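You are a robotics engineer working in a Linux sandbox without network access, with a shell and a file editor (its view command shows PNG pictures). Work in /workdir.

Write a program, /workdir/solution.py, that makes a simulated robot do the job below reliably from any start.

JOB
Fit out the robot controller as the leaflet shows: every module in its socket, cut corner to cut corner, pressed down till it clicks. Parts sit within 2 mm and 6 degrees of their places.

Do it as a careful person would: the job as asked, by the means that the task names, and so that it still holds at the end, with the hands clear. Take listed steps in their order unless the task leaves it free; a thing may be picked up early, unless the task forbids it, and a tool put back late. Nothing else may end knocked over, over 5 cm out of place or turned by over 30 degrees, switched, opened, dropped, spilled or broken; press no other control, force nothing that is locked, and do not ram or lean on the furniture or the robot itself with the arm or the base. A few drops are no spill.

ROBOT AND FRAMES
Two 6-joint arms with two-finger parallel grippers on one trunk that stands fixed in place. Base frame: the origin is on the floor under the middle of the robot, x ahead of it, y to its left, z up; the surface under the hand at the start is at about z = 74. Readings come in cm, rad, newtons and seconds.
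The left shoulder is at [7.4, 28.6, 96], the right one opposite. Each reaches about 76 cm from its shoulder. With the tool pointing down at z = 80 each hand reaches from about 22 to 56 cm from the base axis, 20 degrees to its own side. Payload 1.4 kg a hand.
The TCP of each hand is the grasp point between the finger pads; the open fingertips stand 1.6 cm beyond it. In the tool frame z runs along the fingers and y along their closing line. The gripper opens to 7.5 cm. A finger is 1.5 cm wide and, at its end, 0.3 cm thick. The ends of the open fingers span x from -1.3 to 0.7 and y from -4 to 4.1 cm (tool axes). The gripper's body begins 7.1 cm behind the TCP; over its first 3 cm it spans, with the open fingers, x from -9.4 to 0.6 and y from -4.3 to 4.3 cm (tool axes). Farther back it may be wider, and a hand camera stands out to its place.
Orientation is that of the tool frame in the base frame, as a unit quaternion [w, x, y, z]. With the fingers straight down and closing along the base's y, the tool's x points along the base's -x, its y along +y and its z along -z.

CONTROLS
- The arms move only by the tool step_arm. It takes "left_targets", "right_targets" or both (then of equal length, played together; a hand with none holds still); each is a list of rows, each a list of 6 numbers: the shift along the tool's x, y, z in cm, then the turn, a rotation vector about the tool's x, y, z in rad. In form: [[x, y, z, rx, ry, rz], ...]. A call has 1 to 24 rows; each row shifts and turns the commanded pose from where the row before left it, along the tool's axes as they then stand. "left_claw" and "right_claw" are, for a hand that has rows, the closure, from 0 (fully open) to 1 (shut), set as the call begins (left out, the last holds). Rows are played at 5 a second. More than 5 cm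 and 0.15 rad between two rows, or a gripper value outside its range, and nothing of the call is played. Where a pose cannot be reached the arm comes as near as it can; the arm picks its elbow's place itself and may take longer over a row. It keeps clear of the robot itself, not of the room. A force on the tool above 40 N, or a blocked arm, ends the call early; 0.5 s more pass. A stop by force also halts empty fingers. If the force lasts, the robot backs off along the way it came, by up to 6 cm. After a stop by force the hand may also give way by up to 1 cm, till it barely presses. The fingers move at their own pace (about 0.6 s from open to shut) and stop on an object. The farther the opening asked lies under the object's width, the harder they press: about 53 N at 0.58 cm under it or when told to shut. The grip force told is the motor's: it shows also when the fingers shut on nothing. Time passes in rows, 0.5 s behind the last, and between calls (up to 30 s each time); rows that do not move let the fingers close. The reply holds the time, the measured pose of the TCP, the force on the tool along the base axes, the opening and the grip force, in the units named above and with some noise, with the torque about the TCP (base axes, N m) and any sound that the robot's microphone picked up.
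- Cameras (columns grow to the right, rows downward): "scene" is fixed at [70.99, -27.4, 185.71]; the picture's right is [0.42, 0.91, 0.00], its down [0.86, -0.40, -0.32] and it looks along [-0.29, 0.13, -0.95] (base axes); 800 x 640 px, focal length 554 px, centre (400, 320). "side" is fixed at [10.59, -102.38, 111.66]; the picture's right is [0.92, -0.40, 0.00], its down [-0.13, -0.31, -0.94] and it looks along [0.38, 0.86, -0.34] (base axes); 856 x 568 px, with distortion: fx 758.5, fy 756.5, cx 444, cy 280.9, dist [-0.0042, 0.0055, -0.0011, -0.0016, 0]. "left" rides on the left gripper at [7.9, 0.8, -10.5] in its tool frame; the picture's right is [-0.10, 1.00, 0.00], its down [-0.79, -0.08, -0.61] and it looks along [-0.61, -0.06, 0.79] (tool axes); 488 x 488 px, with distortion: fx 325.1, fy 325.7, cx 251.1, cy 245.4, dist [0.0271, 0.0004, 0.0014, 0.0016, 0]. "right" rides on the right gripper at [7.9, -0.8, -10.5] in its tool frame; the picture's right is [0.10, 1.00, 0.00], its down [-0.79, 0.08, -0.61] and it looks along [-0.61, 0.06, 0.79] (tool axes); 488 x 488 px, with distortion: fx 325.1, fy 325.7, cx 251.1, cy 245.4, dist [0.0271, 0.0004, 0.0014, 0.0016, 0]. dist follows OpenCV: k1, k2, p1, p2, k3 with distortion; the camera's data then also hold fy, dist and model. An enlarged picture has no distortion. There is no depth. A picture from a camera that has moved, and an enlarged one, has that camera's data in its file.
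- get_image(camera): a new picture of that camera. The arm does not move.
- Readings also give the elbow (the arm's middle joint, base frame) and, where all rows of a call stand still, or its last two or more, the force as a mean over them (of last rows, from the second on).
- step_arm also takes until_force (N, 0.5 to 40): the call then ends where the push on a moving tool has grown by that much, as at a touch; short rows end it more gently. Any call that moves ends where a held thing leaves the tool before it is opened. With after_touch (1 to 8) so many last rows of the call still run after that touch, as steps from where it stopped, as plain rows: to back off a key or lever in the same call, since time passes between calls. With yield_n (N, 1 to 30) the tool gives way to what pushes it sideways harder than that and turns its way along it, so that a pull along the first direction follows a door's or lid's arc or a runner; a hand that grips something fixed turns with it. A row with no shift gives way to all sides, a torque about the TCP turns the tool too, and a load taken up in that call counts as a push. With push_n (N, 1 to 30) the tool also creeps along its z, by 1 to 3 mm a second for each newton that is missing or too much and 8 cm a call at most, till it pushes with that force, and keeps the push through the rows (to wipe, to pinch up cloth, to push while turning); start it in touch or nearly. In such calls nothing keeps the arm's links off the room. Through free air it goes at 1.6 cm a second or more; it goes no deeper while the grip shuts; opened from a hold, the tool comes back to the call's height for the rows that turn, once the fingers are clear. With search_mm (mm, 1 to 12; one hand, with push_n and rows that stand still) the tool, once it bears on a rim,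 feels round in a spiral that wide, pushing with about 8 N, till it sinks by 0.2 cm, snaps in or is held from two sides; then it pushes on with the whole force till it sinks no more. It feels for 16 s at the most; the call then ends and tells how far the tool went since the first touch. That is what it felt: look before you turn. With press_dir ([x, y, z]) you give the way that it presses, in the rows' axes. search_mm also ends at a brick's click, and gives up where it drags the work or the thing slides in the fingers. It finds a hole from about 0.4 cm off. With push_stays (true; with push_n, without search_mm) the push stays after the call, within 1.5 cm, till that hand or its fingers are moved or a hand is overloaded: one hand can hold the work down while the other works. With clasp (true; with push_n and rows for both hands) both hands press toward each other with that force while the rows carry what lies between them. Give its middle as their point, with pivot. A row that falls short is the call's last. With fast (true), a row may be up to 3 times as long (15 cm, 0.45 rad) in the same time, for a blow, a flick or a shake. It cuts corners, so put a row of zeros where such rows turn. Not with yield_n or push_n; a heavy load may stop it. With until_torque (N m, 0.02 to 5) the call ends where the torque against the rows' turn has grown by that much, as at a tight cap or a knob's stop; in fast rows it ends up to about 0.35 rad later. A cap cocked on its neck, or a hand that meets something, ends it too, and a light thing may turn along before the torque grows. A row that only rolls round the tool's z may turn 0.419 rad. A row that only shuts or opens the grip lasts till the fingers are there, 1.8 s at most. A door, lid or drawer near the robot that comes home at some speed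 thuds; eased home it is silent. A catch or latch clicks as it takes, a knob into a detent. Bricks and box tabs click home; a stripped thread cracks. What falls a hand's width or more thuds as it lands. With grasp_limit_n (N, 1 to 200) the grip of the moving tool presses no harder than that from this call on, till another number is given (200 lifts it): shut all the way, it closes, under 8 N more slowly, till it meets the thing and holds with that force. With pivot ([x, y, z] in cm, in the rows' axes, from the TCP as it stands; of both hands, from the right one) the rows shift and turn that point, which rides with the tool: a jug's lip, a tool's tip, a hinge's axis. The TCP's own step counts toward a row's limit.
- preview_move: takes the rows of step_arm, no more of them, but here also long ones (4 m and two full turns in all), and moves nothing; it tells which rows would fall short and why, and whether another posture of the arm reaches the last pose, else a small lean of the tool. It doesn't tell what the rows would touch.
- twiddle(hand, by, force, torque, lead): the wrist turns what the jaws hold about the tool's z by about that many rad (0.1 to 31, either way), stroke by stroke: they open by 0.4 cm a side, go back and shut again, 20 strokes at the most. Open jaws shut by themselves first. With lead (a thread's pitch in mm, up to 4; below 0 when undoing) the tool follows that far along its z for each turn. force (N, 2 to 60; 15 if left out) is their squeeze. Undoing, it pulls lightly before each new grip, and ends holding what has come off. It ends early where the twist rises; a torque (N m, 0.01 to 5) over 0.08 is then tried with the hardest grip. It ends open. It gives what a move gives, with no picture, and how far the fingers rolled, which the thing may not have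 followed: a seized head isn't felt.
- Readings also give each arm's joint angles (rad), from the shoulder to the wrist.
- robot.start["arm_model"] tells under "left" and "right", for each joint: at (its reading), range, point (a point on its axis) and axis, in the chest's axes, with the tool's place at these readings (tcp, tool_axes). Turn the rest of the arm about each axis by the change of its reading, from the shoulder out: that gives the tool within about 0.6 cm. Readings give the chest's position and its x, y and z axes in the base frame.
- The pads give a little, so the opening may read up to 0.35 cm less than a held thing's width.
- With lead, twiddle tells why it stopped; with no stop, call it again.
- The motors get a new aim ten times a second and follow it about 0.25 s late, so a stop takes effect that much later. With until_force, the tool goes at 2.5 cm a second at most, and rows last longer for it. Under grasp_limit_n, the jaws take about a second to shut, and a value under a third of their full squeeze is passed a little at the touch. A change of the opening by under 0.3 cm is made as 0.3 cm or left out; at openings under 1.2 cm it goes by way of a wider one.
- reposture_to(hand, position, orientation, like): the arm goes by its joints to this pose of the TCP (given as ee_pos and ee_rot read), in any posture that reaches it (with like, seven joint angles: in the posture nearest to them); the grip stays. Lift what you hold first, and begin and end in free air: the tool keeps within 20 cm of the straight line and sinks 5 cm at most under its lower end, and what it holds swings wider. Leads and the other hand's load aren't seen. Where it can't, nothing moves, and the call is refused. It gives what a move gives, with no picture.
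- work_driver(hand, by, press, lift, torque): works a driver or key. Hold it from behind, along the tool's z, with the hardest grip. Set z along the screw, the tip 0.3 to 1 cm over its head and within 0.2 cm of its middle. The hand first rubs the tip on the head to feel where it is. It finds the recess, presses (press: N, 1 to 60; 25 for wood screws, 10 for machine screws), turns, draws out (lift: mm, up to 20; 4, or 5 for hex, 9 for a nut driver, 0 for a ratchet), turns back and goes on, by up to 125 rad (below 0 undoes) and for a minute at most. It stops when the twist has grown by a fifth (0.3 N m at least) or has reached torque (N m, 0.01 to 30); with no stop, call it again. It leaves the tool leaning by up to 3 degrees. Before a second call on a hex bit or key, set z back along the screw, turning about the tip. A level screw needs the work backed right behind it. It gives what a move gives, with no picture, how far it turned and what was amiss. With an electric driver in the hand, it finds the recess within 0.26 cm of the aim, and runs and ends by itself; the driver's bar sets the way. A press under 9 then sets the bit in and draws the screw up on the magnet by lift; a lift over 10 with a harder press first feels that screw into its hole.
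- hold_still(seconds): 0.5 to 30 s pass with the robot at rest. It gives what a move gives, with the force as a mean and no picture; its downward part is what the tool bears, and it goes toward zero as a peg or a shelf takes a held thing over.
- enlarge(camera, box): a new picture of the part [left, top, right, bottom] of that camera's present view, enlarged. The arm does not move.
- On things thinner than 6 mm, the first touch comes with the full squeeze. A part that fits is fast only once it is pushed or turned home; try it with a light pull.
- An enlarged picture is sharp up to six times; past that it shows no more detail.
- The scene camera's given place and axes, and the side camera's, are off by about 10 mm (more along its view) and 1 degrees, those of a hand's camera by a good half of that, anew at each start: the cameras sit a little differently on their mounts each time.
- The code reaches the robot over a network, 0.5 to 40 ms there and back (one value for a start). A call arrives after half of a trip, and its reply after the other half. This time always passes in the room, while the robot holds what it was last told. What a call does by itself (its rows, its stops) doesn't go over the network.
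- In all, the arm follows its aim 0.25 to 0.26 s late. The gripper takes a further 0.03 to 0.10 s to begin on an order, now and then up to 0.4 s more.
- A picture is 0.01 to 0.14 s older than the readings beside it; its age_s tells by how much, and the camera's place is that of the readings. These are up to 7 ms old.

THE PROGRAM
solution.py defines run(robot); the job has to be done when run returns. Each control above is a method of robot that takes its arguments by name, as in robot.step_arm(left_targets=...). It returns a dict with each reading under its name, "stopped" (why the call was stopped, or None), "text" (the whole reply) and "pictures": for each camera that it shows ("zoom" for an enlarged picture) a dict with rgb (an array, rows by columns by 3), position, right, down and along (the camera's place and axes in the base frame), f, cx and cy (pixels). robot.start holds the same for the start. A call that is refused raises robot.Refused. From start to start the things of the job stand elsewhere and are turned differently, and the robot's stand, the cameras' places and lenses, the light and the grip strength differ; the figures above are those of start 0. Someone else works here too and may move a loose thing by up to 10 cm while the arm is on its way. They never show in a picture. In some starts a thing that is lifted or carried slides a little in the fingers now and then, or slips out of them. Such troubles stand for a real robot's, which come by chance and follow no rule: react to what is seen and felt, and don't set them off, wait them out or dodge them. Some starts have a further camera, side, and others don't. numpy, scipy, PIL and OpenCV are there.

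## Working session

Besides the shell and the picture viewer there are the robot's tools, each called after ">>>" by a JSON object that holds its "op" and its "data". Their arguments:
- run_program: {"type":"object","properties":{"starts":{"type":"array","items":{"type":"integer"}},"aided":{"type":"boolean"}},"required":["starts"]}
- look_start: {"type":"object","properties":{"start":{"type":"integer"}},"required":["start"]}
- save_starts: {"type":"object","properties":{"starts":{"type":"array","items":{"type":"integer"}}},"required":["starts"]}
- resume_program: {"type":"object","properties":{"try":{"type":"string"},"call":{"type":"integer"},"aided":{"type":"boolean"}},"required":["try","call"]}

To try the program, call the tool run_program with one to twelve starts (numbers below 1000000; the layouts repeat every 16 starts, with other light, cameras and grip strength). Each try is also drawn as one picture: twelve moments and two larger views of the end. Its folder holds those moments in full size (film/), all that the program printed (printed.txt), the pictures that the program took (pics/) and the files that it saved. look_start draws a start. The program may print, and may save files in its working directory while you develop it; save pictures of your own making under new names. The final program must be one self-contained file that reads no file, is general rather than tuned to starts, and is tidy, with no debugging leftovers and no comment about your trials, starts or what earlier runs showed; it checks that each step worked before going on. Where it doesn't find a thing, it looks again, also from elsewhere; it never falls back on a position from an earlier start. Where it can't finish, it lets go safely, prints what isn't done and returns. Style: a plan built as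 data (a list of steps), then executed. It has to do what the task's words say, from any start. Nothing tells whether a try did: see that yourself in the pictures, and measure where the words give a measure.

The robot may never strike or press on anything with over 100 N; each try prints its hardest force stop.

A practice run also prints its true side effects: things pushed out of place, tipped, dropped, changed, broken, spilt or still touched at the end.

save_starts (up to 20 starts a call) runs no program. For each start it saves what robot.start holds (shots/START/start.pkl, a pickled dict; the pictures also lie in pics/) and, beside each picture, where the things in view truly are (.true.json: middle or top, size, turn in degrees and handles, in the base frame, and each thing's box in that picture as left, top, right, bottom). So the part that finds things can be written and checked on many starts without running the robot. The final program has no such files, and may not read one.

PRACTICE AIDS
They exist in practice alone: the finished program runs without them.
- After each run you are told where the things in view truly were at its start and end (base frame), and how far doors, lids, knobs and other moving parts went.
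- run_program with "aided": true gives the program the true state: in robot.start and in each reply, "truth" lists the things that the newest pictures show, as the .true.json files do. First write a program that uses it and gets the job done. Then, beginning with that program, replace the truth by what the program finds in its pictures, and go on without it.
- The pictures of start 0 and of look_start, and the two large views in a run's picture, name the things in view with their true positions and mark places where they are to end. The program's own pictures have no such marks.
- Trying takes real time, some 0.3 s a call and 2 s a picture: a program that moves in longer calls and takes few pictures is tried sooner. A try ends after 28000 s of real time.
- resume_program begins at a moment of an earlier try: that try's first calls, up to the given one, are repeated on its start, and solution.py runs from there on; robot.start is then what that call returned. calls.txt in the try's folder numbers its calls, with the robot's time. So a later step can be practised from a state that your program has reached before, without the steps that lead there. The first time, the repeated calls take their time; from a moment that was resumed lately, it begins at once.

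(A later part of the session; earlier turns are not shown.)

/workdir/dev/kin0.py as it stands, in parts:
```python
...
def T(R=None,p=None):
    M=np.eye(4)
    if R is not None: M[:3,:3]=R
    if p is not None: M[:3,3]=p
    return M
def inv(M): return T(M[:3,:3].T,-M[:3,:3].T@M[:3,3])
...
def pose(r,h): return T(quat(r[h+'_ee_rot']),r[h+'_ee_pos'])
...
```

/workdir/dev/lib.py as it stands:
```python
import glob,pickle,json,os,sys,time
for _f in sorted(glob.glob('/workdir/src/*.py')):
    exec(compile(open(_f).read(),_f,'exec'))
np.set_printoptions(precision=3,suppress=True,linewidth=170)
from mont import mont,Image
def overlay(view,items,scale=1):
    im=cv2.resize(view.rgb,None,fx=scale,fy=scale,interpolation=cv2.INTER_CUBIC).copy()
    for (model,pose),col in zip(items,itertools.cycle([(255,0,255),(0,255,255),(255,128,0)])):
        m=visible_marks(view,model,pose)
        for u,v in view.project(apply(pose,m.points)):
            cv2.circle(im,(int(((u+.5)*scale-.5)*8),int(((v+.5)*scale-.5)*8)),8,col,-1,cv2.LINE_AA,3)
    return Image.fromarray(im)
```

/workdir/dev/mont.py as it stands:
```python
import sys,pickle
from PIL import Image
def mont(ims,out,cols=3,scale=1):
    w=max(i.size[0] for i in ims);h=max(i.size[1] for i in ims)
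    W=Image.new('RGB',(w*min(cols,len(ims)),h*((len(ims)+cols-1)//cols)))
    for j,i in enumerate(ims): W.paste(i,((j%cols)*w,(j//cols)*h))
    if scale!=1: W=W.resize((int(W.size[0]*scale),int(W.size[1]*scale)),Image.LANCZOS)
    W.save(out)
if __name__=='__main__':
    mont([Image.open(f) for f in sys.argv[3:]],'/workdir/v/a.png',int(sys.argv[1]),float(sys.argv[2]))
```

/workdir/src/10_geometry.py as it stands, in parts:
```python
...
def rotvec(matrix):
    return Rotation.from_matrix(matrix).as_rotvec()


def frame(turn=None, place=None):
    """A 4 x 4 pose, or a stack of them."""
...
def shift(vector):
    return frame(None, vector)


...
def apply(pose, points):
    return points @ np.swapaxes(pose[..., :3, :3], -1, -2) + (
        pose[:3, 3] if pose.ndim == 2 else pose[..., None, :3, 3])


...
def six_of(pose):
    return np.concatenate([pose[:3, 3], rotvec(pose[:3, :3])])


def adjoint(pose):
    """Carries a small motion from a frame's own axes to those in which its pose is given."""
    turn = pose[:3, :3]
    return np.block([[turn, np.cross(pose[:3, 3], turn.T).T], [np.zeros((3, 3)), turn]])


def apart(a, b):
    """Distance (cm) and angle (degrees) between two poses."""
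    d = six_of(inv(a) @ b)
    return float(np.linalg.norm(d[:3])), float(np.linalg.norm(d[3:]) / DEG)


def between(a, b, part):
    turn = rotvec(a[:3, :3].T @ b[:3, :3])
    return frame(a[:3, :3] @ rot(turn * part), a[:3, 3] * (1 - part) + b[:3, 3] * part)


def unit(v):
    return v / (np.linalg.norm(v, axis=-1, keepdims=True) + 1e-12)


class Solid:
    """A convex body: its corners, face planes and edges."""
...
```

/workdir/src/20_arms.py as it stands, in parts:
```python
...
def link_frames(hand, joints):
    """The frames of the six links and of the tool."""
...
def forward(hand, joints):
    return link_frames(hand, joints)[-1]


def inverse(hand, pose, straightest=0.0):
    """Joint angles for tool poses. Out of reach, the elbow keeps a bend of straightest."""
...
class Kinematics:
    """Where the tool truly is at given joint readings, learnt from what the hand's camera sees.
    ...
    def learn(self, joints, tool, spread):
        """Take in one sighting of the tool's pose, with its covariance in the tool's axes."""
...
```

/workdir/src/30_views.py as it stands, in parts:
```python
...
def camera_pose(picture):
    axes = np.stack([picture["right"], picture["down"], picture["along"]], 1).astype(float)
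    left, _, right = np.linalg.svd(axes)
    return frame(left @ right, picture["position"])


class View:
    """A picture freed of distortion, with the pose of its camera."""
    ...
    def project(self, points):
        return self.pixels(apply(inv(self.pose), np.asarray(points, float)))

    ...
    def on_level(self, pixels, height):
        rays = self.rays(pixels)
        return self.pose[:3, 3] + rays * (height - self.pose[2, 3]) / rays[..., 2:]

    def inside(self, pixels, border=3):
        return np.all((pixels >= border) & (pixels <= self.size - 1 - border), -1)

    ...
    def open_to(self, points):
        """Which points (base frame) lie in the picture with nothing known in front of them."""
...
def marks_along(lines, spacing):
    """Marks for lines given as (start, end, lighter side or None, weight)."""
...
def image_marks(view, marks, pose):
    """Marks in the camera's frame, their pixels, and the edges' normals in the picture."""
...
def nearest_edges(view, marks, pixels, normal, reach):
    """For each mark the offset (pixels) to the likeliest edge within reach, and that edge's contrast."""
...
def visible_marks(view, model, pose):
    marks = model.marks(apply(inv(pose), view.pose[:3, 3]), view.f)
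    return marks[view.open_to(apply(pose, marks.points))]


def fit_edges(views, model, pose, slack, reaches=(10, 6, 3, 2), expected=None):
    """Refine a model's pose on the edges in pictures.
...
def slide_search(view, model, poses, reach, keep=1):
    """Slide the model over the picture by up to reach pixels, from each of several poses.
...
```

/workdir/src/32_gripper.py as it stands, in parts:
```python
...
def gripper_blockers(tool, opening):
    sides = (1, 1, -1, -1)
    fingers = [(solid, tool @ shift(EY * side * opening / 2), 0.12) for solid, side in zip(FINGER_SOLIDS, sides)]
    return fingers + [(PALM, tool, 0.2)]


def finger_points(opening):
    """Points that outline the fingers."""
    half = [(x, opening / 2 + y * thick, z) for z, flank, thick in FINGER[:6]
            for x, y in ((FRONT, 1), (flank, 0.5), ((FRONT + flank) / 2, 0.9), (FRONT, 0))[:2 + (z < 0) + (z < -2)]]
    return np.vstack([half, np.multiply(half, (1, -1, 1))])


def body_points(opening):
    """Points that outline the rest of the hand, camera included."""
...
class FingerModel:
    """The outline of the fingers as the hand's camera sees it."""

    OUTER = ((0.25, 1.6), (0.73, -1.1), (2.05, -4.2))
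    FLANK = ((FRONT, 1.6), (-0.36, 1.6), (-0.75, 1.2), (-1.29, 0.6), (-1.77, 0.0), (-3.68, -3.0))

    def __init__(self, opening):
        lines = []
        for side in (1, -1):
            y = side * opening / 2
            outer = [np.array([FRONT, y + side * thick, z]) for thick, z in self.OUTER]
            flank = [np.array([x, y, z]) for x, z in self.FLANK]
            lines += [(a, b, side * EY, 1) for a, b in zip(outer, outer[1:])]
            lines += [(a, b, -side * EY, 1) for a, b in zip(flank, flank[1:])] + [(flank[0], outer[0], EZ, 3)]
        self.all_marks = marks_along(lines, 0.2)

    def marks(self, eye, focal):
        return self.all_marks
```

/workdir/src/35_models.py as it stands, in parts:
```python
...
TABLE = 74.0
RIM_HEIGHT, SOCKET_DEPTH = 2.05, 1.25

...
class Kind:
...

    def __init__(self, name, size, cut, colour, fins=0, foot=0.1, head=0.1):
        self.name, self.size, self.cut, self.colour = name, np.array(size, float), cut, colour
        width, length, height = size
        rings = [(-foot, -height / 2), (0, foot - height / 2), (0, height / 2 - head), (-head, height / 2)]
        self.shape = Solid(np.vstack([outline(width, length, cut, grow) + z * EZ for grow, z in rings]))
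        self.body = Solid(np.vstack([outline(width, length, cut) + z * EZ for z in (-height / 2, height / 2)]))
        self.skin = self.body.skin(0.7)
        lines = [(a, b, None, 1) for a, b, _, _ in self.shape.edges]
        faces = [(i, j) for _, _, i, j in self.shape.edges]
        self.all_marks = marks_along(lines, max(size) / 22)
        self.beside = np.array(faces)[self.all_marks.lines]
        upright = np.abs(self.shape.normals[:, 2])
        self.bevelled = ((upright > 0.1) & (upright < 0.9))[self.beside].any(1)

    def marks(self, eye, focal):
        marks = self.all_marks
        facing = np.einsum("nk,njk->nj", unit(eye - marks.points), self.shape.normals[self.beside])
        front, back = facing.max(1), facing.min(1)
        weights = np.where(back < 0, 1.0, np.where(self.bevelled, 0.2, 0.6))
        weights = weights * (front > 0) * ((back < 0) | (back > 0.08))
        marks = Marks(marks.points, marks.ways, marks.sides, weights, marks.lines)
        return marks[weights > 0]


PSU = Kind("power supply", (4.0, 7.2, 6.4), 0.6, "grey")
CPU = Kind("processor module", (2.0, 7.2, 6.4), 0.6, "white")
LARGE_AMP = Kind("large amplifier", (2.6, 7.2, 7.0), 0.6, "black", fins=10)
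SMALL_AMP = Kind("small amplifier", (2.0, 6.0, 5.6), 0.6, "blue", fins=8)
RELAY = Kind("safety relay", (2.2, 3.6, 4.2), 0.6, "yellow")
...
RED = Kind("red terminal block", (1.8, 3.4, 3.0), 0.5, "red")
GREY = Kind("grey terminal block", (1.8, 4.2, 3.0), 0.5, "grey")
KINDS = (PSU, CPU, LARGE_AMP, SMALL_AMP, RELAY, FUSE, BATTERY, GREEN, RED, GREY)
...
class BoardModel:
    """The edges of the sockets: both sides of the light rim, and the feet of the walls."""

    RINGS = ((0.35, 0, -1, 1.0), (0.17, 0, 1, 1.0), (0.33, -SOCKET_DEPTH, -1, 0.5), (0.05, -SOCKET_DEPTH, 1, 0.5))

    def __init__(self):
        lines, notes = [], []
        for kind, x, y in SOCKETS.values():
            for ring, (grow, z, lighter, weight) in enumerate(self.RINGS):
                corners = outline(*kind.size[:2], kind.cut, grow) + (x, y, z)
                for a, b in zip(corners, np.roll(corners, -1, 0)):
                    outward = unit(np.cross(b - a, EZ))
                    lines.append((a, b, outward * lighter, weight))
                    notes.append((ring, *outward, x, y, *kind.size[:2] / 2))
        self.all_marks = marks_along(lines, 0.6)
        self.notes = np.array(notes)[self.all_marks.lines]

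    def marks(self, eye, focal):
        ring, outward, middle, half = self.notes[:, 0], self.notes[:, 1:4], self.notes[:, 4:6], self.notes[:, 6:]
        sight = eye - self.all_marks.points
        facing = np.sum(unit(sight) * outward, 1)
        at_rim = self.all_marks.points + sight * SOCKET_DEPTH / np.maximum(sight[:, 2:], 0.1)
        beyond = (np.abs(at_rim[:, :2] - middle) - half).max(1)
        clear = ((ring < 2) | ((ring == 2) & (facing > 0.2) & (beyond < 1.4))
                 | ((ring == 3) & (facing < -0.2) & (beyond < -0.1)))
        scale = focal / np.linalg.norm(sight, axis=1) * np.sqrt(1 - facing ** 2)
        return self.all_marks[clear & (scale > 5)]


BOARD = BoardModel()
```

```bash
cd /workdir && sed -i 's/OUTER = ((0.25, 1.6), (0.73, -1.1), (2.05, -4.2))/OUTER = ((0.27, 1.6), (0.74, -1.1), (2.06, -4.2))/; s/FLANK = .*/FLANK = ((FRONT, 1.6), (-0.4, 1.6), (-0.78, 1.2), (-1.32, 0.6), (-1.8, 0.0), (-3.73, -3.0))/' src/32_gripper.py && cd dev && cat > k4.py <<'E'
from lib import *
from kin0 import pose as rp,joints as rj
TB=pickle.load(open('trueboard.pkl','rb'));K={k.name:k for k in KINDS}
def find_fingers(views,op):
    M=FingerModel(op);best=[]
    for v in views[:3]:
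        ax=unit(np.array([.7,0,1.6])-v.pose[:3,3])
        c=slide_search(v,M,[shift(ax*k) for k in np.arange(-2.4,2.5,.2)],55)
        best.append(fit_edges(views,M,c[0][1],[1,1,1,.006,.006,.006],(8,6,4,3,2,2),np.eye(4)))
    return max(best,key=lambda f:f.support)
RES=[];DZ=[]
for st in(12,6,3):
    L=pickle.load(open(f'/workdir/runs/004_start{st}/log.pkl','rb'));tr=pickle.load(open(f'/workdir/runs/004_start{st}/truth.pkl','rb'));B,MP=TB[st]
    for h in HANDS:
        E=[e for e in L if e['tag']=='cal' and e.get('cam')==h];vs=[]
        for e in E[:6]:
            v=View(e['pic']);v.pose=inv(rp(e['state'],h))@v.pose;vs.append(v)
        f=find_fingers(vs,7.5);mount=inv(f.pose)@vs[0].pose;kin=Kinematics(h);print(st,h,len(E),'fingers',round(f.support,2),six_of(f.pose)[:3],six_of(f.pose)[3:]/DEG);out=[];dz=[]
        for i,e in enumerate(E):
            q=rj(e['state'],h);tool=kin.tool(q);v=View(e['pic'],tool@mount);v.blockers=gripper_blockers(tool,7.5);t0=time.time()
            if len(kin.sightings)<5:
                w=4 if not kin.sightings else 2
                c=slide_search(v,BOARD,[tool@frame(rot(np.array(a)*w*DEG),[0,0,z])@inv(tool)@B for a in itertools.product((-1,0,1),repeat=3) for z in(-1.5,0,1.5)],70,2)
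                r=max((fit_edges([v],BOARD,p,[2,2,2,.1,.1,.1],(8,8,6,4,3,2,2)) for _,p in c[:6]),key=lambda r:r.support)
            else: r=fit_edges([v],BOARD,slide_search(v,BOARD,[B],20)[0][1],[1,1,1,.03,.03,.03],(6,4,3,2,2))
            seen=B@inv(r.pose)@tool;out.append((r.support,*apart(seen,tool),time.time()-t0))
            A=adjoint(inv(tool)@r.pose)
            if r.support>.5 and i<10:kin.learn(q,seen,A@r.spread@A.T)
            v.pose=seen@mount;v.blockers=gripper_blockers(seen,7.5)
            if r.support>.55:
              m=visible_marks(v,BOARD,B);sn,px,nm=image_marks(v,m,B);miss,stg=nearest_edges(v,m,px,nm,2)
              allm=BOARD.all_marks;nt=np.array([BOARD.notes[np.flatnonzero(allm.lines==l)[0]] for l in range(allm.lines.max()+1)])[m.lines]
              d1=np.sum((v.project(apply(B,m.points+.01*nt[:,1:4]))-px)*nm,1)*100;d2=np.sum((v.project(apply(B,m.points+.01*EZ))-px)*nm,1)*100
              RES.append(np.c_[nt[:,0],d1,d2,miss,stg])
              for t,p in zip(tr,MP):
                k=K[t['name']]
                if np.linalg.norm(p[:2,3]-B[:2,3])<27 and v.open_to(apply(p,k.skin)).mean()>.9:
                    m=fit_edges([v],k,shift(-.3*EZ)@p,[1,.05,.05,.01,.005,.005],(6,5,3,2))
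                    if m.support>.7:dz.append(m.pose[2,3]-p[2,3])
        print(np.array(out).T[:,:16].round(2));print('dz',np.median(dz),len(dz),np.std(dz));o=[]
        for e in [e for e in L if e['tag']=='modh' and e.get('cam')==h]:
            tool=kin.tool(rj(e['state'],h));v=View(e['pic'],tool@mount);v.blockers=gripper_blockers(tool,7.5)
            i=np.argmin([np.linalg.norm(p[:2,3]-tool[:2,3]) for p in MP]);k=K[tr[i]['name']];c=slide_search(v,k,[MP[i]],25)
            if c: m=fit_edges([v],k,c[0][1],[1,1,1,.03,.03,.03],(6,4,3,2));o.append([*MP[i][:2,3],m.support,*(m.pose[:3,3]-MP[i][:3,3]),*rotvec(m.pose[:3,:3]@MP[i][:3,:3].T)/DEG])
        print(np.median(np.array(o),0)[2:],np.array(o).std(0)[2:])
R=np.vstack(RES)
for ring in range(4):
    r=R[(R[:,0]==ring)&(R[:,4]>.05)&(np.abs(R[:,1])>14)];print(ring,len(r),np.linalg.lstsq(r[:,1:3],r[:,3],rcond=None)[0])
E
python3 k4.py
```

```text
12 left 36 fingers 0.66 [-0.243  0.351  0.437] [-0.021 -0.05  -0.174]
[[0.82 0.82 0.73 0.83 0.78 0.81 0.8  0.82 0.82 0.84 0.78 0.85 0.84 0.81 0.78 0.74]
 [0.55 0.89 1.86 0.29 2.79 0.92 0.71 0.84 0.08 0.57 0.23 0.11 0.27 0.14 0.1  0.12]
 [6.93 2.   4.19 0.27 3.11 1.12 0.49 1.63 0.22 0.15 0.24 0.16 0.17 0.14 0.23 0.31]
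 [0.65 0.62 0.55 0.6  0.64 0.2  0.21 0.15 0.21 0.17 0.19 0.21 0.18 0.21 0.21 0.19]]
dz -0.35239535581390413 8 0.025987408800353745
[ 0.932  0.003  0.066 -0.336 -0.157 -0.181 -0.111] [0.042 0.086 0.143 0.057 0.14  0.191 0.212]
12 right 36 fingers 0.6 [ 0.135 -0.114 -0.489] [-0.049  0.053  0.062]
[[0.72 0.68 0.63 0.69 0.69 0.76 0.67 0.78 0.65 0.69 0.69 0.63 0.63 0.65 0.65 0.59]
 [1.46 0.35 0.22 0.07 0.1  0.12 0.2  0.07 0.05 0.13 0.14 0.13 0.13 0.05 0.14 0.02]
 [5.28 0.91 0.47 0.16 0.32 0.21 0.22 0.16 0.15 0.05 0.21 0.21 0.22 0.19 0.14 0.38]
 [0.65 0.58 0.56 0.65 0.59 0.13 0.17 0.18 0.13 0.16 0.16 0.16 0.15 0.16 0.15 0.14]]
dz -0.46114809105934285 21 0.10034774385111976
[ 0.851  0.087 -0.361 -0.371 -0.061  0.023  0.153] [0.053 0.258 0.143 0.16  0.548 0.468 0.162]
6 left 36 fingers 0.62 [ 1.249 -0.298 -0.534] [-0.016 -0.159  0.041]
[[0.41 0.75 0.88 0.87 0.83 0.76 0.77 0.86 0.77 0.74 0.9  0.77 0.84 0.74 0.76 0.84]
 [2.5  2.51 1.35 0.5  0.22 0.2  0.14 0.28 0.62 0.36 0.1  0.1  0.16 0.14 0.16 0.07]
 [6.52 5.64 2.   0.19 0.34 0.44 0.15 0.36 0.83 0.3  0.18 0.22 0.23 0.15 0.22 0.16]
 [0.55 0.56 0.48 0.52 0.58 0.57 0.2  0.15 0.12 0.18 0.15 0.17 0.19 0.17 0.15 0.14]]
dz -0.3316088368834471 9 0.04469874162195893
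[ 0.909  0.24   0.389 -0.16   0.102 -0.205 -0.176] [0.109 0.229 0.257 0.267 0.237 0.303 0.093]
6 right 36 fingers 0.67 [-0.253 -0.032 -0.489] [0.431 0.367 0.054]
[[0.8  0.72 0.7  0.76 0.84 0.75 0.82 0.82 0.77 0.85 0.8  0.76 0.73 0.72 0.75 0.75]
 [1.49 0.43 0.22 0.22 0.3  0.18 0.12 0.05 0.35 0.12 0.12 0.06 0.12 0.16 0.09 0.06]
 [3.19 0.96 0.13 0.54 0.18 0.38 0.35 0.2  0.41 0.29 0.09 0.13 0.33 0.12 0.18 0.11]
 [0.57 0.59 0.6  0.55 0.63 0.18 0.23 0.17 0.22 0.2  0.2  0.18 0.22 0.17 0.18 0.16]]
dz -0.404802639101959 21 0.07056347106879504
[ 0.82   0.061 -0.355 -0.226 -0.187 -0.036  0.028] [0.092 0.373 0.191 0.538 0.357 0.767 0.17 ]
3 left 36 fingers 0.63 [ 0.28  -0.581  0.128] [ 0.107 -0.065 -0.191]
[[0.69 0.88 0.66 0.69 0.75 0.72 0.77 0.78 0.79 0.76 0.71 0.7  0.76 0.95 0.86 0.79]
 [0.92 0.56 0.37 0.14 0.21 0.04 0.11 0.18 0.08 0.15 0.15 0.07 0.17 0.16 0.06 0.2 ]
 [2.95 1.28 0.34 0.26 0.11 0.21 0.29 0.16 0.26 0.18 0.19 0.1  0.27 0.11 0.09 0.17]
 [0.6  0.58 0.46 0.61 0.6  0.15 0.13 0.13 0.16 0.11 0.19 0.14 0.12 0.12 0.13 0.18]]
dz -0.4358483308515275 5 0.025249055044684263
[ 0.928  0.105  0.16  -0.389  0.109 -0.087 -0.125] [0.027 0.13  0.072 0.059 0.408 0.289 0.13 ]
3 right 36 fingers 0.8 [-1.033 -1.054  0.042] [-0.265 -0.347  0.531]
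[[0.76 0.77 0.82 0.83 0.83 0.75 0.78 0.74 0.78 0.8  0.77 0.79 0.86 0.76 0.78 0.78]
 [0.7  0.23 0.18 0.08 0.12 0.27 0.16 0.11 0.15 0.1  0.14 0.06 0.07 0.06 0.03 0.03]
 [2.5  0.25 0.3  0.42 0.24 0.2  0.17 0.18 0.2  0.3  0.34 0.04 0.19 0.25 0.21 0.19]
 [0.58 0.57 0.62 0.57 0.63 0.18 0.13 0.13 0.13 0.16 0.15 0.14 0.13 0.18 0.15 0.15]]
dz -0.3769412019224134 4 0.03982253827374058
[ 0.923 -0.064 -0.116 -0.24  -0.365  0.034  0.039] [0.227 0.208 0.51  0.19  0.319 0.296 0.254]
0 11238 [ 0.004 -0.004]
1 9742 [-0.024  0.02 ]
2 2624 [0.003 0.047]
3 1405 [-0.016  0.062]
```

```bash
cd /workdir && sed -i 's/RIM_HEIGHT, SOCKET_DEPTH = 2.05, 1.25/RIM_HEIGHT, SOCKET_DEPTH = 2.4, 1.2/; s/(0.17, 0, 1, 1.0)/(0.15, 0, 1, 1.0)/; s/(0.05, -SOCKET_DEPTH, 1, 0.5)/(0.04, -SOCKET_DEPTH, 1, 0.5)/' src/35_models.py && cd dev && cat > k3.py <<'E'
exec(open('k4.py').read().split('RES=[]')[0]);ims=[]
for st,h in((3,'left'),(12,'right')):
    L=pickle.load(open(f'/workdir/runs/004_start{st}/log.pkl','rb'))
    E=[e for e in L if e['tag']=='cal' and e.get('cam')==h];vs=[]
    for e in E[:6]:
        v=View(e['pic']);v.pose=inv(rp(e['state'],h))@v.pose;vs.append(v)
    print([e['state'][h+'_opening'] for e in E[:6]])
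    f=find_fingers(vs,7.5);print(f.support,[round(fit_edges([v],FingerModel(7.5),f.pose,[1,1,1,.006,.006,.006],(8,6,4,3,2,2),np.eye(4)).support,2) for v in vs])
    ims+=[overlay(vs[i],[(FingerModel(7.5),f.pose)],2).crop((100,300,900,800)) for i in(0,3)]
mont(ims,'/workdir/v/a.png',2,1)
E
python3 k3.py
```

```text
[7.51, 7.51, 7.51, 7.51, 7.51, 7.51]
0.62734094111432 [0.89, 0.84, 0.89, 0.9, 0.79, 0.9]
[7.5, 7.5, 7.5, 7.5, 7.5, 7.5]
0.6035168450251008 [0.87, 0.96, 0.88, 0.84, 0.92, 0.87]
```

View /workdir/v/a.png

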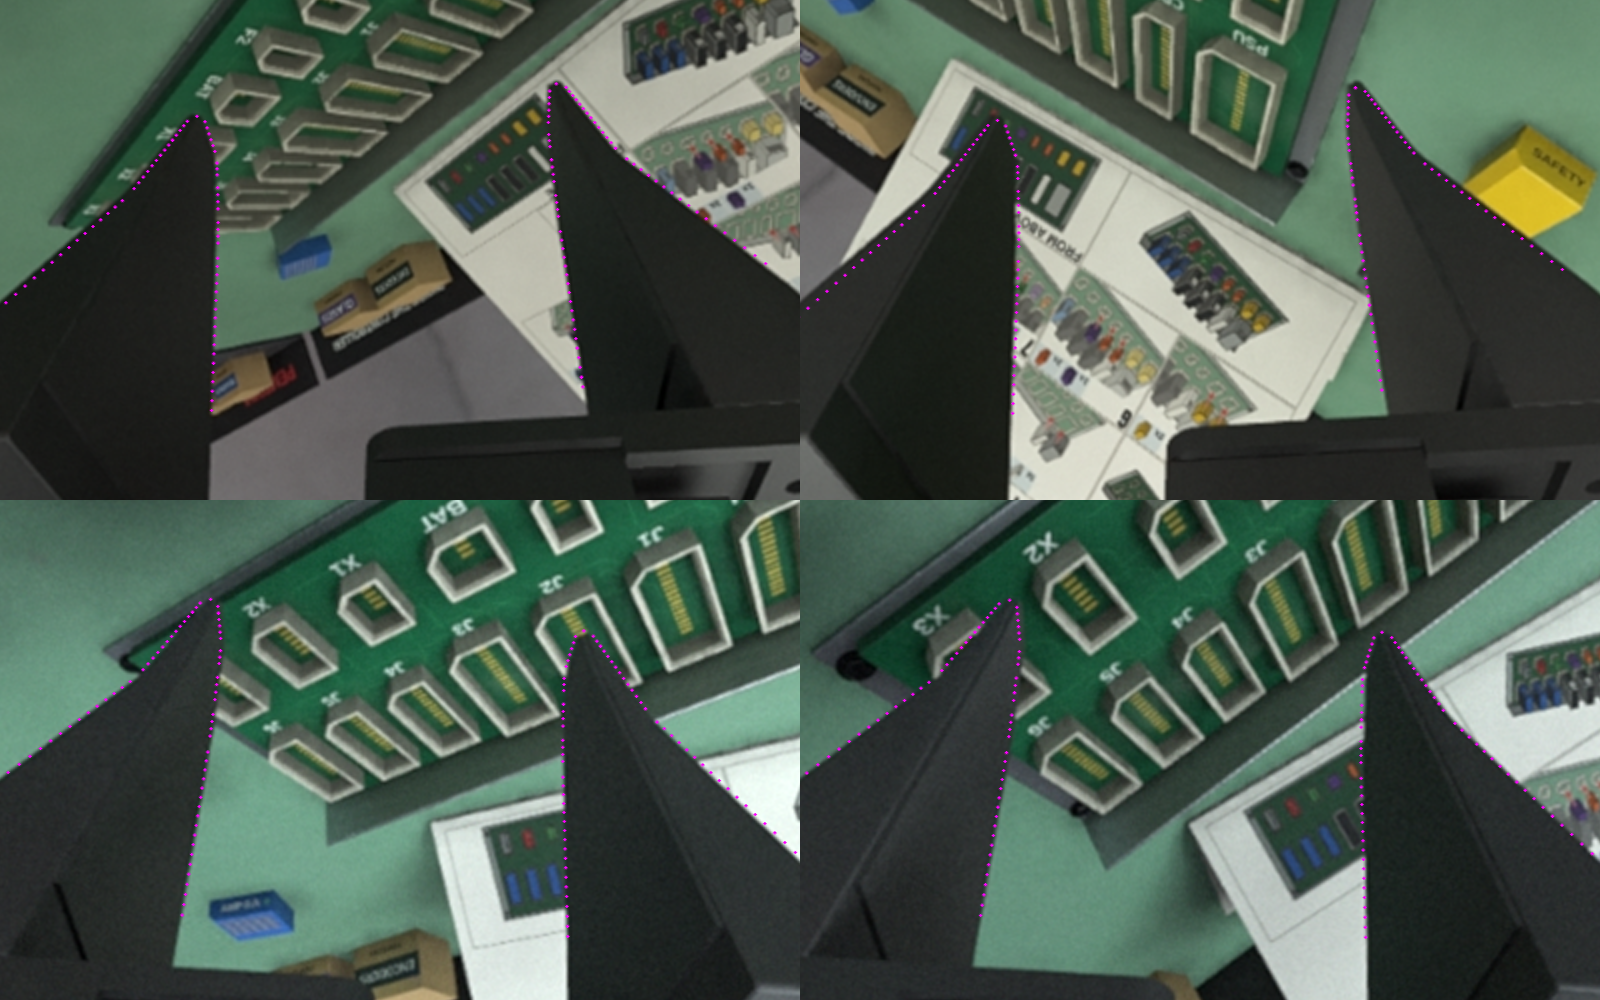

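```bash
cd /workdir/dev && cat > k5.py <<'E'
exec(open('k4.py').read().split('RES=[]')[0]);ims=[]
for st,h in((3,'left'),(12,'right')):
    L=pickle.load(open(f'/workdir/runs/004_start{st}/log.pkl','rb'))
    E=[e for e in L if e['tag']=='cal' and e.get('cam')==h];X=[inv(rp(e['state'],h))@camera_pose(e['pic']) for e in E[:8]]
    print(np.array([six_of(inv(X[0])@x) for x in X])/[1,1,1,DEG,DEG,DEG])
    vs=[View(e['pic'],X[0]) for e in E[:8]];f=find_fingers(vs,7.5);print(f.support)
    print(np.array([six_of(fit_edges([v],FingerModel(7.5),f.pose,[1,1,1,.006,.006,.006],(8,6,4,3,2,2),np.eye(4)).pose) for v in vs])/[1,1,1,DEG,DEG,DEG])
print(list(E[0]),E[0]['text'],{k:v for k,v in E[0]['pic'].items() if k!='rgb'})
E
python3 k5.py
```

```text
[[ 0.     0.     0.     0.     0.     0.   ]
 [ 0.097 -0.127 -0.057 -0.128 -0.108 -0.084]
 [ 0.091  0.005  0.063 -0.016 -0.127 -0.097]
 [ 0.044 -0.12  -0.06  -0.157 -0.148  0.049]
 [ 0.053 -0.007 -0.023 -0.036 -0.104 -0.03 ]
 [ 0.079  0.034  0.019 -0.035 -0.11  -0.061]
 [ 0.072  0.057 -0.013  0.094 -0.106 -0.044]
 [ 0.029  0.007 -0.033 -0.02  -0.069  0.064]]
0.8558047503855776
[[ 0.318 -0.621  0.139 -0.097  0.012 -0.06 ]
 [ 0.318 -0.625  0.149 -0.06   0.007 -0.071]
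 [ 0.319 -0.62   0.132 -0.061 -0.02  -0.029]
 [ 0.314 -0.623  0.154 -0.075  0.016 -0.073]
 [ 0.312 -0.624  0.168 -0.059  0.043 -0.03 ]
 [ 0.318 -0.623  0.14  -0.071  0.011 -0.061]
 [ 0.336 -0.61   0.104 -0.118  0.014 -0.026]
 [ 0.314 -0.622  0.158 -0.067  0.04  -0.043]]
[[ 0.     0.     0.     0.     0.     0.   ]
 [ 0.004 -0.113 -0.076  0.092 -0.133 -0.178]
 [ 0.013 -0.003 -0.028  0.087 -0.055 -0.127]
 [ 0.026 -0.01  -0.021  0.049  0.017 -0.089]
 [-0.033 -0.055 -0.035  0.055 -0.081 -0.115]
 [-0.028 -0.096 -0.048  0.105 -0.13  -0.1  ]
 [ 0.013 -0.034 -0.028 -0.023 -0.026 -0.172]
 [ 0.001 -0.006 -0.01   0.043 -0.018 -0.076]]
0.858375342521789
[[ 0.087 -0.083 -0.448 -0.375 -0.089  0.313]
 [ 0.089 -0.082 -0.467 -0.393 -0.123  0.287]
 [ 0.093 -0.088 -0.473 -0.422 -0.133  0.246]
 [ 0.095 -0.089 -0.472 -0.396 -0.101  0.25 ]
 [ 0.085 -0.08  -0.465 -0.403 -0.147  0.293]
 [ 0.09  -0.089 -0.474 -0.366 -0.15   0.233]
 [ 0.096 -0.09  -0.492 -0.268 -0.05   0.216]
 [ 0.088 -0.082 -0.462 -0.438 -0.128  0.254]]
['stopped', 'text', 'taken', 'truth', 'tag', 'n', 'cmd', 'wall', 'pic', 'cam', 'state'] taken {'position': array([31.88,  9.7 , 98.32]), 'right': array([0.552, 0.817, 0.166]), 'down': array([ 0.448, -0.459,  0.768]), 'along': array([ 0.703, -0.35 , -0.619]), 'f': 325.1, 'cx': 251.1, 'cy': 245.4, 'fy': 325.7, 'dist': array([0.027, 0.   , 0.001, 0.002, 0.   ]), 'model': 'radial', 'age_s': 0.035}
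```

```bash
cd /workdir
python3 - <<'E'
p='/workdir/src/35_models.py';s=open(p).read()
s=s.replace('''    def __init__(self, name, size, cut, colour, fins=0, foot=0.1, head=0.1):
        self.name, self.size, self.cut, self.colour = name, np.array(size, float), cut, colour
        width, length, height = size
        rings = [(-foot, -height / 2), (0, foot - height / 2), (0, height / 2 - head), (-head, height / 2)]''','''    def __init__(self, name, size, cut, colour, finned=False):
        self.name, self.size, self.cut, self.colour, self.finned = name, np.array(size, float), cut, colour, finned
        width, length, height = size
        rings = [(-BEVEL, -height / 2), (0, BEVEL - height / 2), (0, height / 2 - BEVEL), (-BEVEL, height / 2)]''')
s=s.replace('RIM_HEIGHT, SOCKET_DEPTH = 2.4, 1.2','RIM_HEIGHT, SOCKET_DEPTH, BEVEL = 2.4, 1.2, 0.1')
s=s.replace('fins=10','finned=True').replace('fins=8','finned=True')
s=s.replace('0.6, "grey")','0.6, "plain")').replace('0.6, "white")','0.6, "plain")').replace('0.6, "black"','0.6, "plain"').replace('0.5, "grey")','0.5, "plain")')
s=s.replace('''        return marks[weights > 0]

''','''        return marks[weights > 0]

    def rise(self, pose):
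        """The height of the module's middle over what it rests on."""
        return -(self.shape.corners @ pose[2, :3]).min()

''',1)
s+='''BOARD_SOLIDS = (box((-19.7, -9.4, -RIM_HEIGHT), (19.7, 9.4, -SOCKET_DEPTH)),
                box((-17.4, -7.5, -SOCKET_DEPTH), (18.1, 7.7, 0)), box((-19.7, 8.8, -RIM_HEIGHT), (19.7, 9.4, 1.1)))


class LeafletModel:
    """The leaflet's outline. Its axes: the origin in the middle of its foot, x to its back, z up."""

    def __init__(self):
        slope = np.array([14.7, 0, 26.0])
        self.corners = np.array([21 * EY, -21 * EY, slope - 21 * EY, slope + 21 * EY])
        self.solid = Solid(np.vstack([self.corners, self.corners * (0, 1.04, 0) + 19 * EX]))
        inward = (slope, EY, -slope, -EY)
        self.all_marks = marks_along([(a, b, unit(side), 1) for a, b, side in
                                      zip(self.corners, np.roll(self.corners, -1, 0), inward)], 1.0)

    def marks(self, eye, focal):
        return self.all_marks


LEAFLET = LeafletModel()
ROBOT_SOLIDS = [box((-15, -43, TABLE), (16.5, 43, 86.5)), box((-9, -5, TABLE), (2, 5, 170))] + [
    box((0, y - 5, TABLE), (11, y + 5, 115)) for y in (-30, 30)]
'''
open(p,'w').write(s)
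E
cat > src/40_finding.py <<'E'

# ---------------------------------------------------------------- finding things in pictures

# Hue (degrees) and least strength of each colour, with the table as the reference for the light.
HUES = {"green": (-140, 0.46), "yellow": (-78, 0.33), "orange": (-39, 0.24), "red": (-2, 0.5), "purple": (63, 0.3),
        "blue": (122, 0.14)}
TABLE_TINT = -0.24 - 0.17j
UPRIGHT, LYING, ON_EDGE = np.eye(3), rot(-90 * DEG * EY), rot(-90 * DEG * EX)
CUBE_TURNS = np.round(Rotation.create_group("O").as_matrix())


def table_colour(view):
    grid = np.stack(np.meshgrid(np.arange(24.0, 70), np.arange(-52.0, 52), [TABLE]), -1).reshape(-1, 3)
    colours = view.colours(view.project(grid[view.open_to(grid)])[:, None])[:, 0]
    red, green, blue = colours.T
    return np.median(colours[(green > 1.08 * red) & (green > blue) & (green < 1.7 * red)], 0)


def tints(view, table):
    """Each pixel's departure from grey as a complex number, and its brightness against the table."""
    logs = np.log(view.image + 10) - np.log(table + 10).astype(np.float32)
    return (logs[..., 0] - logs[..., 1]) + 1j * (logs[..., 2] - logs[..., 1]) + TABLE_TINT, logs.mean(-1)


def likeness(view, table, colour):
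    """How well each pixel fits a colour, from 0 to 1."""
    tint, light = tints(view, table)
    if colour == "table":
        found = (np.abs(tint - TABLE_TINT) < 0.12) & (np.abs(light) < 0.7)
    elif colour == "paper":
        found = (np.abs(tint + 0.05j) < 0.15) & (light > 0.15)
    elif colour == "plain":
        found = np.clip((0.18 - np.abs(tint)) / 0.06, 0, 1)
    else:
        hue, least = HUES[colour]
        astray = np.abs(np.angle(tint * np.exp(-1j * hue * DEG))) / DEG
        found = np.clip((24 - astray) / 8, 0, 1) * np.clip((np.abs(tint) - least) / 0.08 + 0.5, 0, 1)
    return found.astype(np.float32)


def level_slack(pose, across, up, tilt, turn):
    """A covariance given along and about the base's axes, in the axes of pose."""
    axes = np.kron(np.eye(2), pose[:3, :3])
    return axes.T @ np.diag(np.array([across, across, up, tilt, tilt, turn]) ** 2) @ axes


def resting(kind, turn, place):
    """The pose of a module that rests on the table."""
    pose = frame(turn, (place[0], place[1], 0))
    return shift((TABLE + kind.rise(pose)) * EZ) @ pose


def settled(kind, pose):
    """The nearest pose in which the module rests flat on the table."""
    axis = np.argmax(np.abs(pose[2, :3]))
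    up = pose[:3, axis] * np.sign(pose[2, axis])
    return resting(kind, rot(np.cross(up, EZ) / np.sinc(math.acos(min(1, up[2])) / math.pi)) @ pose[:3, :3], pose[:3, 3])


def onto_table(view, kind, pose):
    """Move a module along the line of sight till it rests on the table."""
    return frame(pose[:3, :3], view.on_level(view.project(pose[:3, 3]), TABLE + kind.rise(pose)))


def silhouette(view, solid, pose):
    return cv2.convexHull(view.project(apply(pose, solid.corners)).astype(np.float32))[:, 0]


def looks(view, kind, pose, fitting):
    """A bonus where the colour ends at the module's outline and the fins lie toward its head."""
    rim = silhouette(view, kind.body, pose)
    scale = view.f / np.linalg.norm(pose[:3, 3] - view.pose[:3, 3])
    sides = np.roll(rim, -1, 0) - rim
    along = rim + sides * np.linspace(0.1, 0.9, 7)[:, None, None]
    outward = unit(sides[:, ::-1] * (1, -1)) * 0.35 * scale
    lengths = np.linalg.norm(sides, axis=1)
    inner, outer = (np.average(view.colours(along + way * outward, fitting)[..., 0].mean(0), weights=lengths)
                    for way in (-1, 1))
    bonus = 0.2 * (inner - outer - 0.7)
    if kind.finned and apply(inv(pose), view.pose[:3, 3])[0] > kind.size[0] / 2 + 2:
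        strip = np.stack(np.meshgrid([0.5], np.linspace(-0.3, 0.3, 7), np.linspace(0.26, 0.42, 12)), -1)[:, 0]
        head, foot = (np.log(view.colours(view.project(apply(pose, (strip * kind.size * (1, 1, end)).reshape(-1, 3)))
                                          [:, None]).mean() + 10) for end in (1, -1))
        bonus += 0.4 * (np.clip(head - foot, -0.25, 0.25) - 0.25)
    return bonus


def recognise(view, table, kind, point, reach):
    """The best pose for a module that rests on the table within reach cm of point, and its score."""
    pixels = view.f / np.linalg.norm(point - view.pose[:3, 3])
    guesses = [onto_table(view, kind, frame(rot(yaw * DEG * EZ) @ face, point))
               for face in (LYING, UPRIGHT, ON_EDGE) for yaw in range(0, 180, 6)]
    rough = []
    for _, pose in slide_search(view, kind, guesses, reach * pixels)[:8]:
        alike = [pose @ frame(turn) for turn in CUBE_TURNS if np.abs(np.abs(turn) @ kind.size - kind.size).max() < 0.9]
        rough += [other for other in alike if all(apart(other, known)[1] > 14 for known in rough)]
    fitting, found = likeness(view, table, kind.colour), [(0.0, None)]
    for _, pose in slide_search(view, kind, [onto_table(view, kind, pose) for pose in rough], 0.8 * pixels)[:12]:
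        pose = onto_table(view, kind, pose)
        fit = fit_edges([view], kind, pose, level_slack(pose, 1, 0.05, 0.003, 0.1), (8, 6, 4, 3, 2))
        usual = 0.04 * (pose[2, 0] > 0.9) + 0.02 * (pose[2, 2] > 0.9)
        if fit.count > 25:
            found.append((fit.support + looks(view, kind, fit.pose, fitting) + usual, settled(kind, fit.pose)))
    return sorted(found, key=lambda pair: -pair[0])


def find_board(views, guesses, reach, slack):
    """The best fit of the board near any of several poses."""
    places = slide_search(views[0], BOARD, guesses, reach, keep=2)[:6]
    fits = [fit_edges(views, BOARD, pose, slack, (8, 8, 6, 4, 3, 2, 2)) for _, pose in places]
    return max(fits, key=lambda fit: fit.support, default=Fit(guesses[0]))


def find_leaflet(view, table, board):
    paper = cv2.blur(likeness(view, table, "paper"), (5, 5))
    marks = LEAFLET.all_marks[::3]
    spots = np.stack(np.meshgrid(board[0, 3] + np.arange(8.0, 40), board[1, 3] + np.arange(-36.0, 37), [TABLE]), -1)
    spots, best = spots.reshape(-1, 1, 3), (0.0, None)
    for yaw in np.arange(-45, 46, 3):
        turn = rot(yaw * DEG * EZ)
        inner, outer = (view.project(spots + (marks.points + way * marks.sides) @ turn.T) for way in (0.9, -0.9))
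        score = ((view.colours(inner, paper) - view.colours(outer, paper))[..., 0] * view.inside(inner)).mean(1)
        if score.max() > best[0]:
            best = (score.max(), frame(turn, spots[score.argmax(), 0]))
    if best[0] < 0.2:
        return None
    return fit_edges([view], LEAFLET, best[1], (1, 1, 0.01, 0.001, 0.001, 0.05), (8, 6, 4, 3)).pose


def find_table(view, table):
    """The table's outline, as points in the base frame."""
    mask = cv2.morphologyEx(likeness(view, table, "table").astype(np.uint8), cv2.MORPH_OPEN, np.ones((5, 5)))
    _, labels, stats, _ = cv2.connectedComponentsWithStats(mask)
    large = 1 + np.flatnonzero(stats[1:, cv2.CC_STAT_AREA] > 0.1 * stats[1:, cv2.CC_STAT_AREA].max())
    rim = cv2.convexHull(cv2.findNonZero(np.isin(labels, large).astype(np.uint8)))[:, 0]
    return view.on_level(rim, TABLE)


def find_fingers(views, opening):
    """Where the fingers are in the tool's axes as they are read; the views are posed in those axes."""
    model, fits = FingerModel(opening), []
    for view in views:
        sight = unit(np.array([FRONT, 0, TIP]) - view.pose[:3, 3])
        places = slide_search(view, model, [shift(sight * depth) for depth in np.arange(-2.4, 2.5, 0.2)], 55)
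        fits.append(fit_edges(views, model, places[0][1], (1, 1, 1, 0.006, 0.006, 0.006), (8, 6, 4, 3, 2, 2), np.eye(4)))
    return max(fits, key=lambda fit: fit.support)
E
cat > src/45_space.py <<'E'

# ---------------------------------------------------------------- free space


class Relief:
    """The height of everything that stands on the table, in layers grown by several margins."""

    CELL, LOW, SHAPE = 0.2, np.array([-20.0, -90.0]), (600, 900)
    FINE, COARSE, WIDE, LINKS = range(4)
    MARGINS = ((0.25, 0.1), (1.1, 0.45), (2.6, 1.8), (5.5, 5.0))

    def __init__(self, things=(), under=None):
        self.layers = (np.stack([np.full(self.SHAPE, TABLE + up, np.float32) for _, up in self.MARGINS])
                       if under is None else under.layers.copy())
        for solid, pose in things:
            self.add(solid, pose)

    def add(self, solid, pose):
        normals = solid.normals @ pose[:3, :3].T
        corners = apply(pose, solid.corners)
        for layer, (out, up) in zip(self.layers, self.MARGINS):
            low, high = self.cells(corners.min(0) - out), self.cells(corners.max(0) + out) + 1
            x, y = (self.LOW[k] + np.arange(low[k], high[k]) * self.CELL for k in (0, 1))
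            top, foot = np.full((len(x), len(y)), corners[:, 2].max() + up), -np.inf
            for (nx, ny, nz), offset in zip(normals, solid.offsets - normals @ pose[:3, 3]):
                room = out * math.hypot(nx, ny) + up * abs(nz) - offset - nx * x[:, None] - ny * y
                if nz > 1e-4:
                    top = np.minimum(top, room / nz)
                else:
                    foot = np.maximum(foot, room / min(nz, -1e-4))
            window = layer[low[0]:high[0], low[1]:high[1]]
            np.maximum(window, np.where(top >= foot, top, 0), out=window, casting="unsafe")

    def cells(self, points):
        return np.clip(np.rint((points[..., :2] - self.LOW) / self.CELL).astype(int), 0, np.array(self.SHAPE) - 1)

    def room(self, layer, points):
        """The least height of a set of points (last axis but one) over a layer."""
        cells = self.cells(points)
        return (points[..., 2] - self.layers[layer][cells[..., 0], cells[..., 1]]).min(-1)

    def hand_room(self, tools, opening):
        return np.minimum(self.room(self.FINE, apply(tools, finger_points(opening))),
                          self.room(self.COARSE, apply(tools, body_points(opening))))

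    def arm_room(self, hand, joints):
        links = link_frames(hand, joints)
        centres = [links[3] @ (6.5, 0, -7.4, 1), links[4] @ (0, 0, 0, 1), links[5] @ (0, 0, -5, 1)]
        return self.room(self.LINKS, np.stack(centres, -2)[..., :3])


STRAIGHTEST = 14 * DEG


def strain(joints):
    """A cost for a posture that is near the arm's limits, infinite beyond them."""
    bend, lean = joints[..., 2] - FOREARM_RISE, np.abs(joints[..., 4] - math.pi / 2)
    spare = np.minimum(joints - JOINT_LOW, JOINT_HIGH - joints).min(-1)
    cost = np.clip(2 - bend / (18 * DEG), 0, 2) + np.clip(1 - spare / (12 * DEG), 0, 1) + 0.3 * lean
    usable = (bend > STRAIGHTEST + 3 * DEG) & (bend < 135 * DEG) & (spare > 3 * DEG) & (lean < 68 * DEG)
    return np.where(usable & (np.abs(joints[..., 0]) < 110 * DEG), cost, np.inf)


def find_way(kinematics, relief, start, goal, points):
    """Joint readings from start to goal, and for each whether it is in the open: straight up, across, straight down.

    points outline the hand and its load in the tool's axes.
    """
    def readings(poses):
        return np.clip(kinematics.joints(poses, STRAIGHTEST), JOINT_LOW + 0.02, JOINT_HIGH - 0.02)

    def rising(pose, extra):
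        lift = max(0.0, 0.3 - relief.room(Relief.WIDE, apply(pose, points))) + extra
        return readings(shift(np.linspace(0, min(lift, 30), int(lift) + 2)[:, None] * EZ) @ pose)

    part = np.linspace(0, 1, 60)[1:-1, None]
    for extra, pull in ((0, 0), (2, 0), (4, 0), (7, 0), (4, 7), (11, 0), (9, 8), (7, 15), (15, 10), (15, 20)):
        up, down = rising(start, extra), rising(goal, extra)[::-1]
        across = up[-1] * (1 - part) + down[0] * part
        if pull:
            poses = kinematics.tool(across)
            inward = unit((SHOULDER[kinematics.hand] - poses[:, :3, 3]) * (1, 1, 0))
            across = readings(shift(inward * pull * np.sin(part * math.pi)) @ poses)
        way = np.vstack([up, across, down])
        if (relief.room(Relief.WIDE, apply(kinematics.tool(across), points)).min() > -0.3
                and relief.arm_room(kinematics.hand, way).min() > -1 and np.abs(np.diff(way, axis=0)).max() < 0.3):
            return way, np.repeat([False, True, False], [len(up), len(across), len(down)])
    return None
E
cat > src/55_hand.py <<'E'

# ---------------------------------------------------------------- driving one arm


class Trouble(Exception):
    """A step did not go as planned."""


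class Hand:
    """One arm with its gripper and camera.

    aim is the commanded pose and read the pose that the motors report; tool is where the fingers truly are.
    """

    def __init__(self, robot, name):
        self.robot, self.name, self.kinematics = robot, name, Kinematics(name)
        self.take(robot.start)
        self.aim, self.gape = self.read, self.opening
        self.told_mount = self.mount = inv(self.read) @ camera_pose(robot.start["pictures"][name])
        self.load = None

    def take(self, reply):
        w, x, y, z = reply[self.name + "_ee_rot"]
        self.read = frame(Rotation.from_quat((x, y, z, w)).as_matrix(), reply[self.name + "_ee_pos"])
        self.opening = reply[self.name + "_opening"]
        self.force = np.array(reply[self.name + "_contact_force"])

    @property
    def joints(self):
        return inverse(self.name, self.read)

    @property
    def tool(self):
        return self.kinematics.tool(self.joints)

    def reading_at(self, pose):
        return forward(self.name, self.kinematics.joints(pose, STRAIGHTEST))

    def play(self, aims, gape=None, **options):
        """Command a row for each of up to 24 poses; gives the reply."""
        steps = [six_of(inv(a) @ b).tolist() for a, b in zip([self.aim] + list(aims), aims)]
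        if gape is not None:
            self.gape = min(gape, WIDEST)
            options[self.name + "_claw"] = 1 - self.gape / WIDEST
        reply = self.robot.step_arm(**{self.name + "_targets": steps}, **options)
        self.take(reply)
        self.aim = self.read if reply["stopped"] else aims[-1]
        return reply

    def follow(self, aims, paces, gape=None):
        """Go through closely spaced poses, at so many cm a row, with a gentle start and end."""
        aims = [self.aim] + list(aims)
        lengths = [max(far / pace, turn / (2.0 * pace), 1e-6)
                   for (far, turn), pace in zip(map(apart, aims, aims[1:]), np.broadcast_to(paces, len(aims) - 1))]
        passed = np.concatenate([[0], np.cumsum(lengths)])
        calls = math.ceil(passed[-1] / 20)
        for call in range(calls):
            length = passed[-1] / calls
            speeds = np.array([0.5] + [1.0] * math.ceil(length - 1.3) + [0.55, 0.25] if length > 1 else [1.0])
            places = np.interp((call + np.cumsum(speeds) / speeds.sum()) * length, passed, np.arange(len(aims)))
            before = np.minimum(places.astype(int), len(aims) - 2)
            reply = self.play([between(aims[i], aims[i + 1], place - i) for i, place in zip(before, places)], gape)
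            if reply["stopped"]:
                raise Trouble(f"the {self.name} arm was stopped: {reply['stopped']}")

    def grip(self, gape):
        self.play([self.aim] * 2, gape)

    def outline(self, gape):
        points = [finger_points(gape), body_points(gape)]
        return np.vstack(points + ([apply(self.load[1], self.load[0].skin)] if self.load else []))

    def travel(self, goal, relief, gape=None):
        """Go to a pose by a way that clears everything."""
        start = self.kinematics.tool(inverse(self.name, self.aim))
        found = find_way(self.kinematics, relief, start, goal, self.outline(max(self.opening, gape or 0)))
        if found is None:
            raise Trouble(f"the {self.name} arm finds no free way")
        way, in_open = found
        self.follow(forward(self.name, way), np.where(in_open, 3.8, 2.0), gape)
        self.arrive(way[-1])

    def arrive(self, joints):
        """Make sure that the arm has come near these readings, in free air."""
        wanted = forward(self.name, joints)
        for _ in range(3):
            far, turn = apart(self.read, wanted)
            if far < 0.8 and turn < 2:
                return
            self.play([self.aim] * 2)
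            if apart(self.read, wanted)[0] > 3:
                break
            self.aim = self.read
            self.follow([wanted], 2.0)
        self.aim = self.read
        raise Trouble(f"the {self.name} arm does not get to its place")

    def slide(self, vector, pace=1.0, gape=None):
        """Shift the tool truly by a vector, keeping what the aim is ahead of the reading."""
        tool = self.kinematics.tool(inverse(self.name, self.aim))
        parts = np.linspace(0, 1, int(np.linalg.norm(vector)) + 2)[1:, None]
        self.follow(self.reading_at(shift(parts * vector) @ tool), pace, gape)

    def align(self, goal, within, point=(0, 0, TIP), gape=None):
        """Bring the tool to a nearby pose, till the given point of it is within so many cm across the table."""
        wanted, point = self.reading_at(goal), np.array([*point, 1])
        for attempt in range(6):
            miss = ((wanted - self.read) @ point)[:3]
            far = np.linalg.norm(miss * (1, 1, 0.4))
            if far < within * (1 + 0.15 * attempt) and apart(wanted, self.read)[1] < 0.7 and gape is None:
                break
            part = 1.0 if far > 0.2 else 0.75
            self.follow([between(self.read, wanted, part) @ inv(self.read) @ self.aim], 1.0, gape)
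            gape = None

    def picture(self, box=None):
        """A view from the hand's camera, posed as well as the arm is known."""
        if box is None:
            picture = self.robot.get_image(camera=self.name)["pictures"][self.name]
        else:
            picture = self.robot.enlarge(camera=self.name, box=box)["pictures"]["zoom"]
        self.read = camera_pose(picture) @ inv(self.told_mount)
        return self.pose_view(View(picture))

    def pose_view(self, view):
        view.pose = self.tool @ self.mount
        view.blockers = gripper_blockers(self.tool, self.opening)
        return view

    def learn(self, board, fit):
        """The board, which stands at board, was seen at fit.pose: correct the arm's model."""
        carry = adjoint(inv(self.tool) @ fit.pose)
        self.kinematics.learn(self.joints, board @ inv(fit.pose) @ self.tool, carry @ fit.spread @ carry.T)


def tool_pose(place, bearing=0.0, tilt=0.0, lean=0.0, roll=0.0):
    """The tool tilted outward along a bearing, then leant and rolled; degrees."""
    turn = rot(bearing * DEG * EZ) @ rot(-tilt * DEG * EY) @ rot(lean * DEG * EX) @ rot(roll * DEG * EZ)
    return frame(turn @ DOWN, place)
E
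```

```text
(no output)
```

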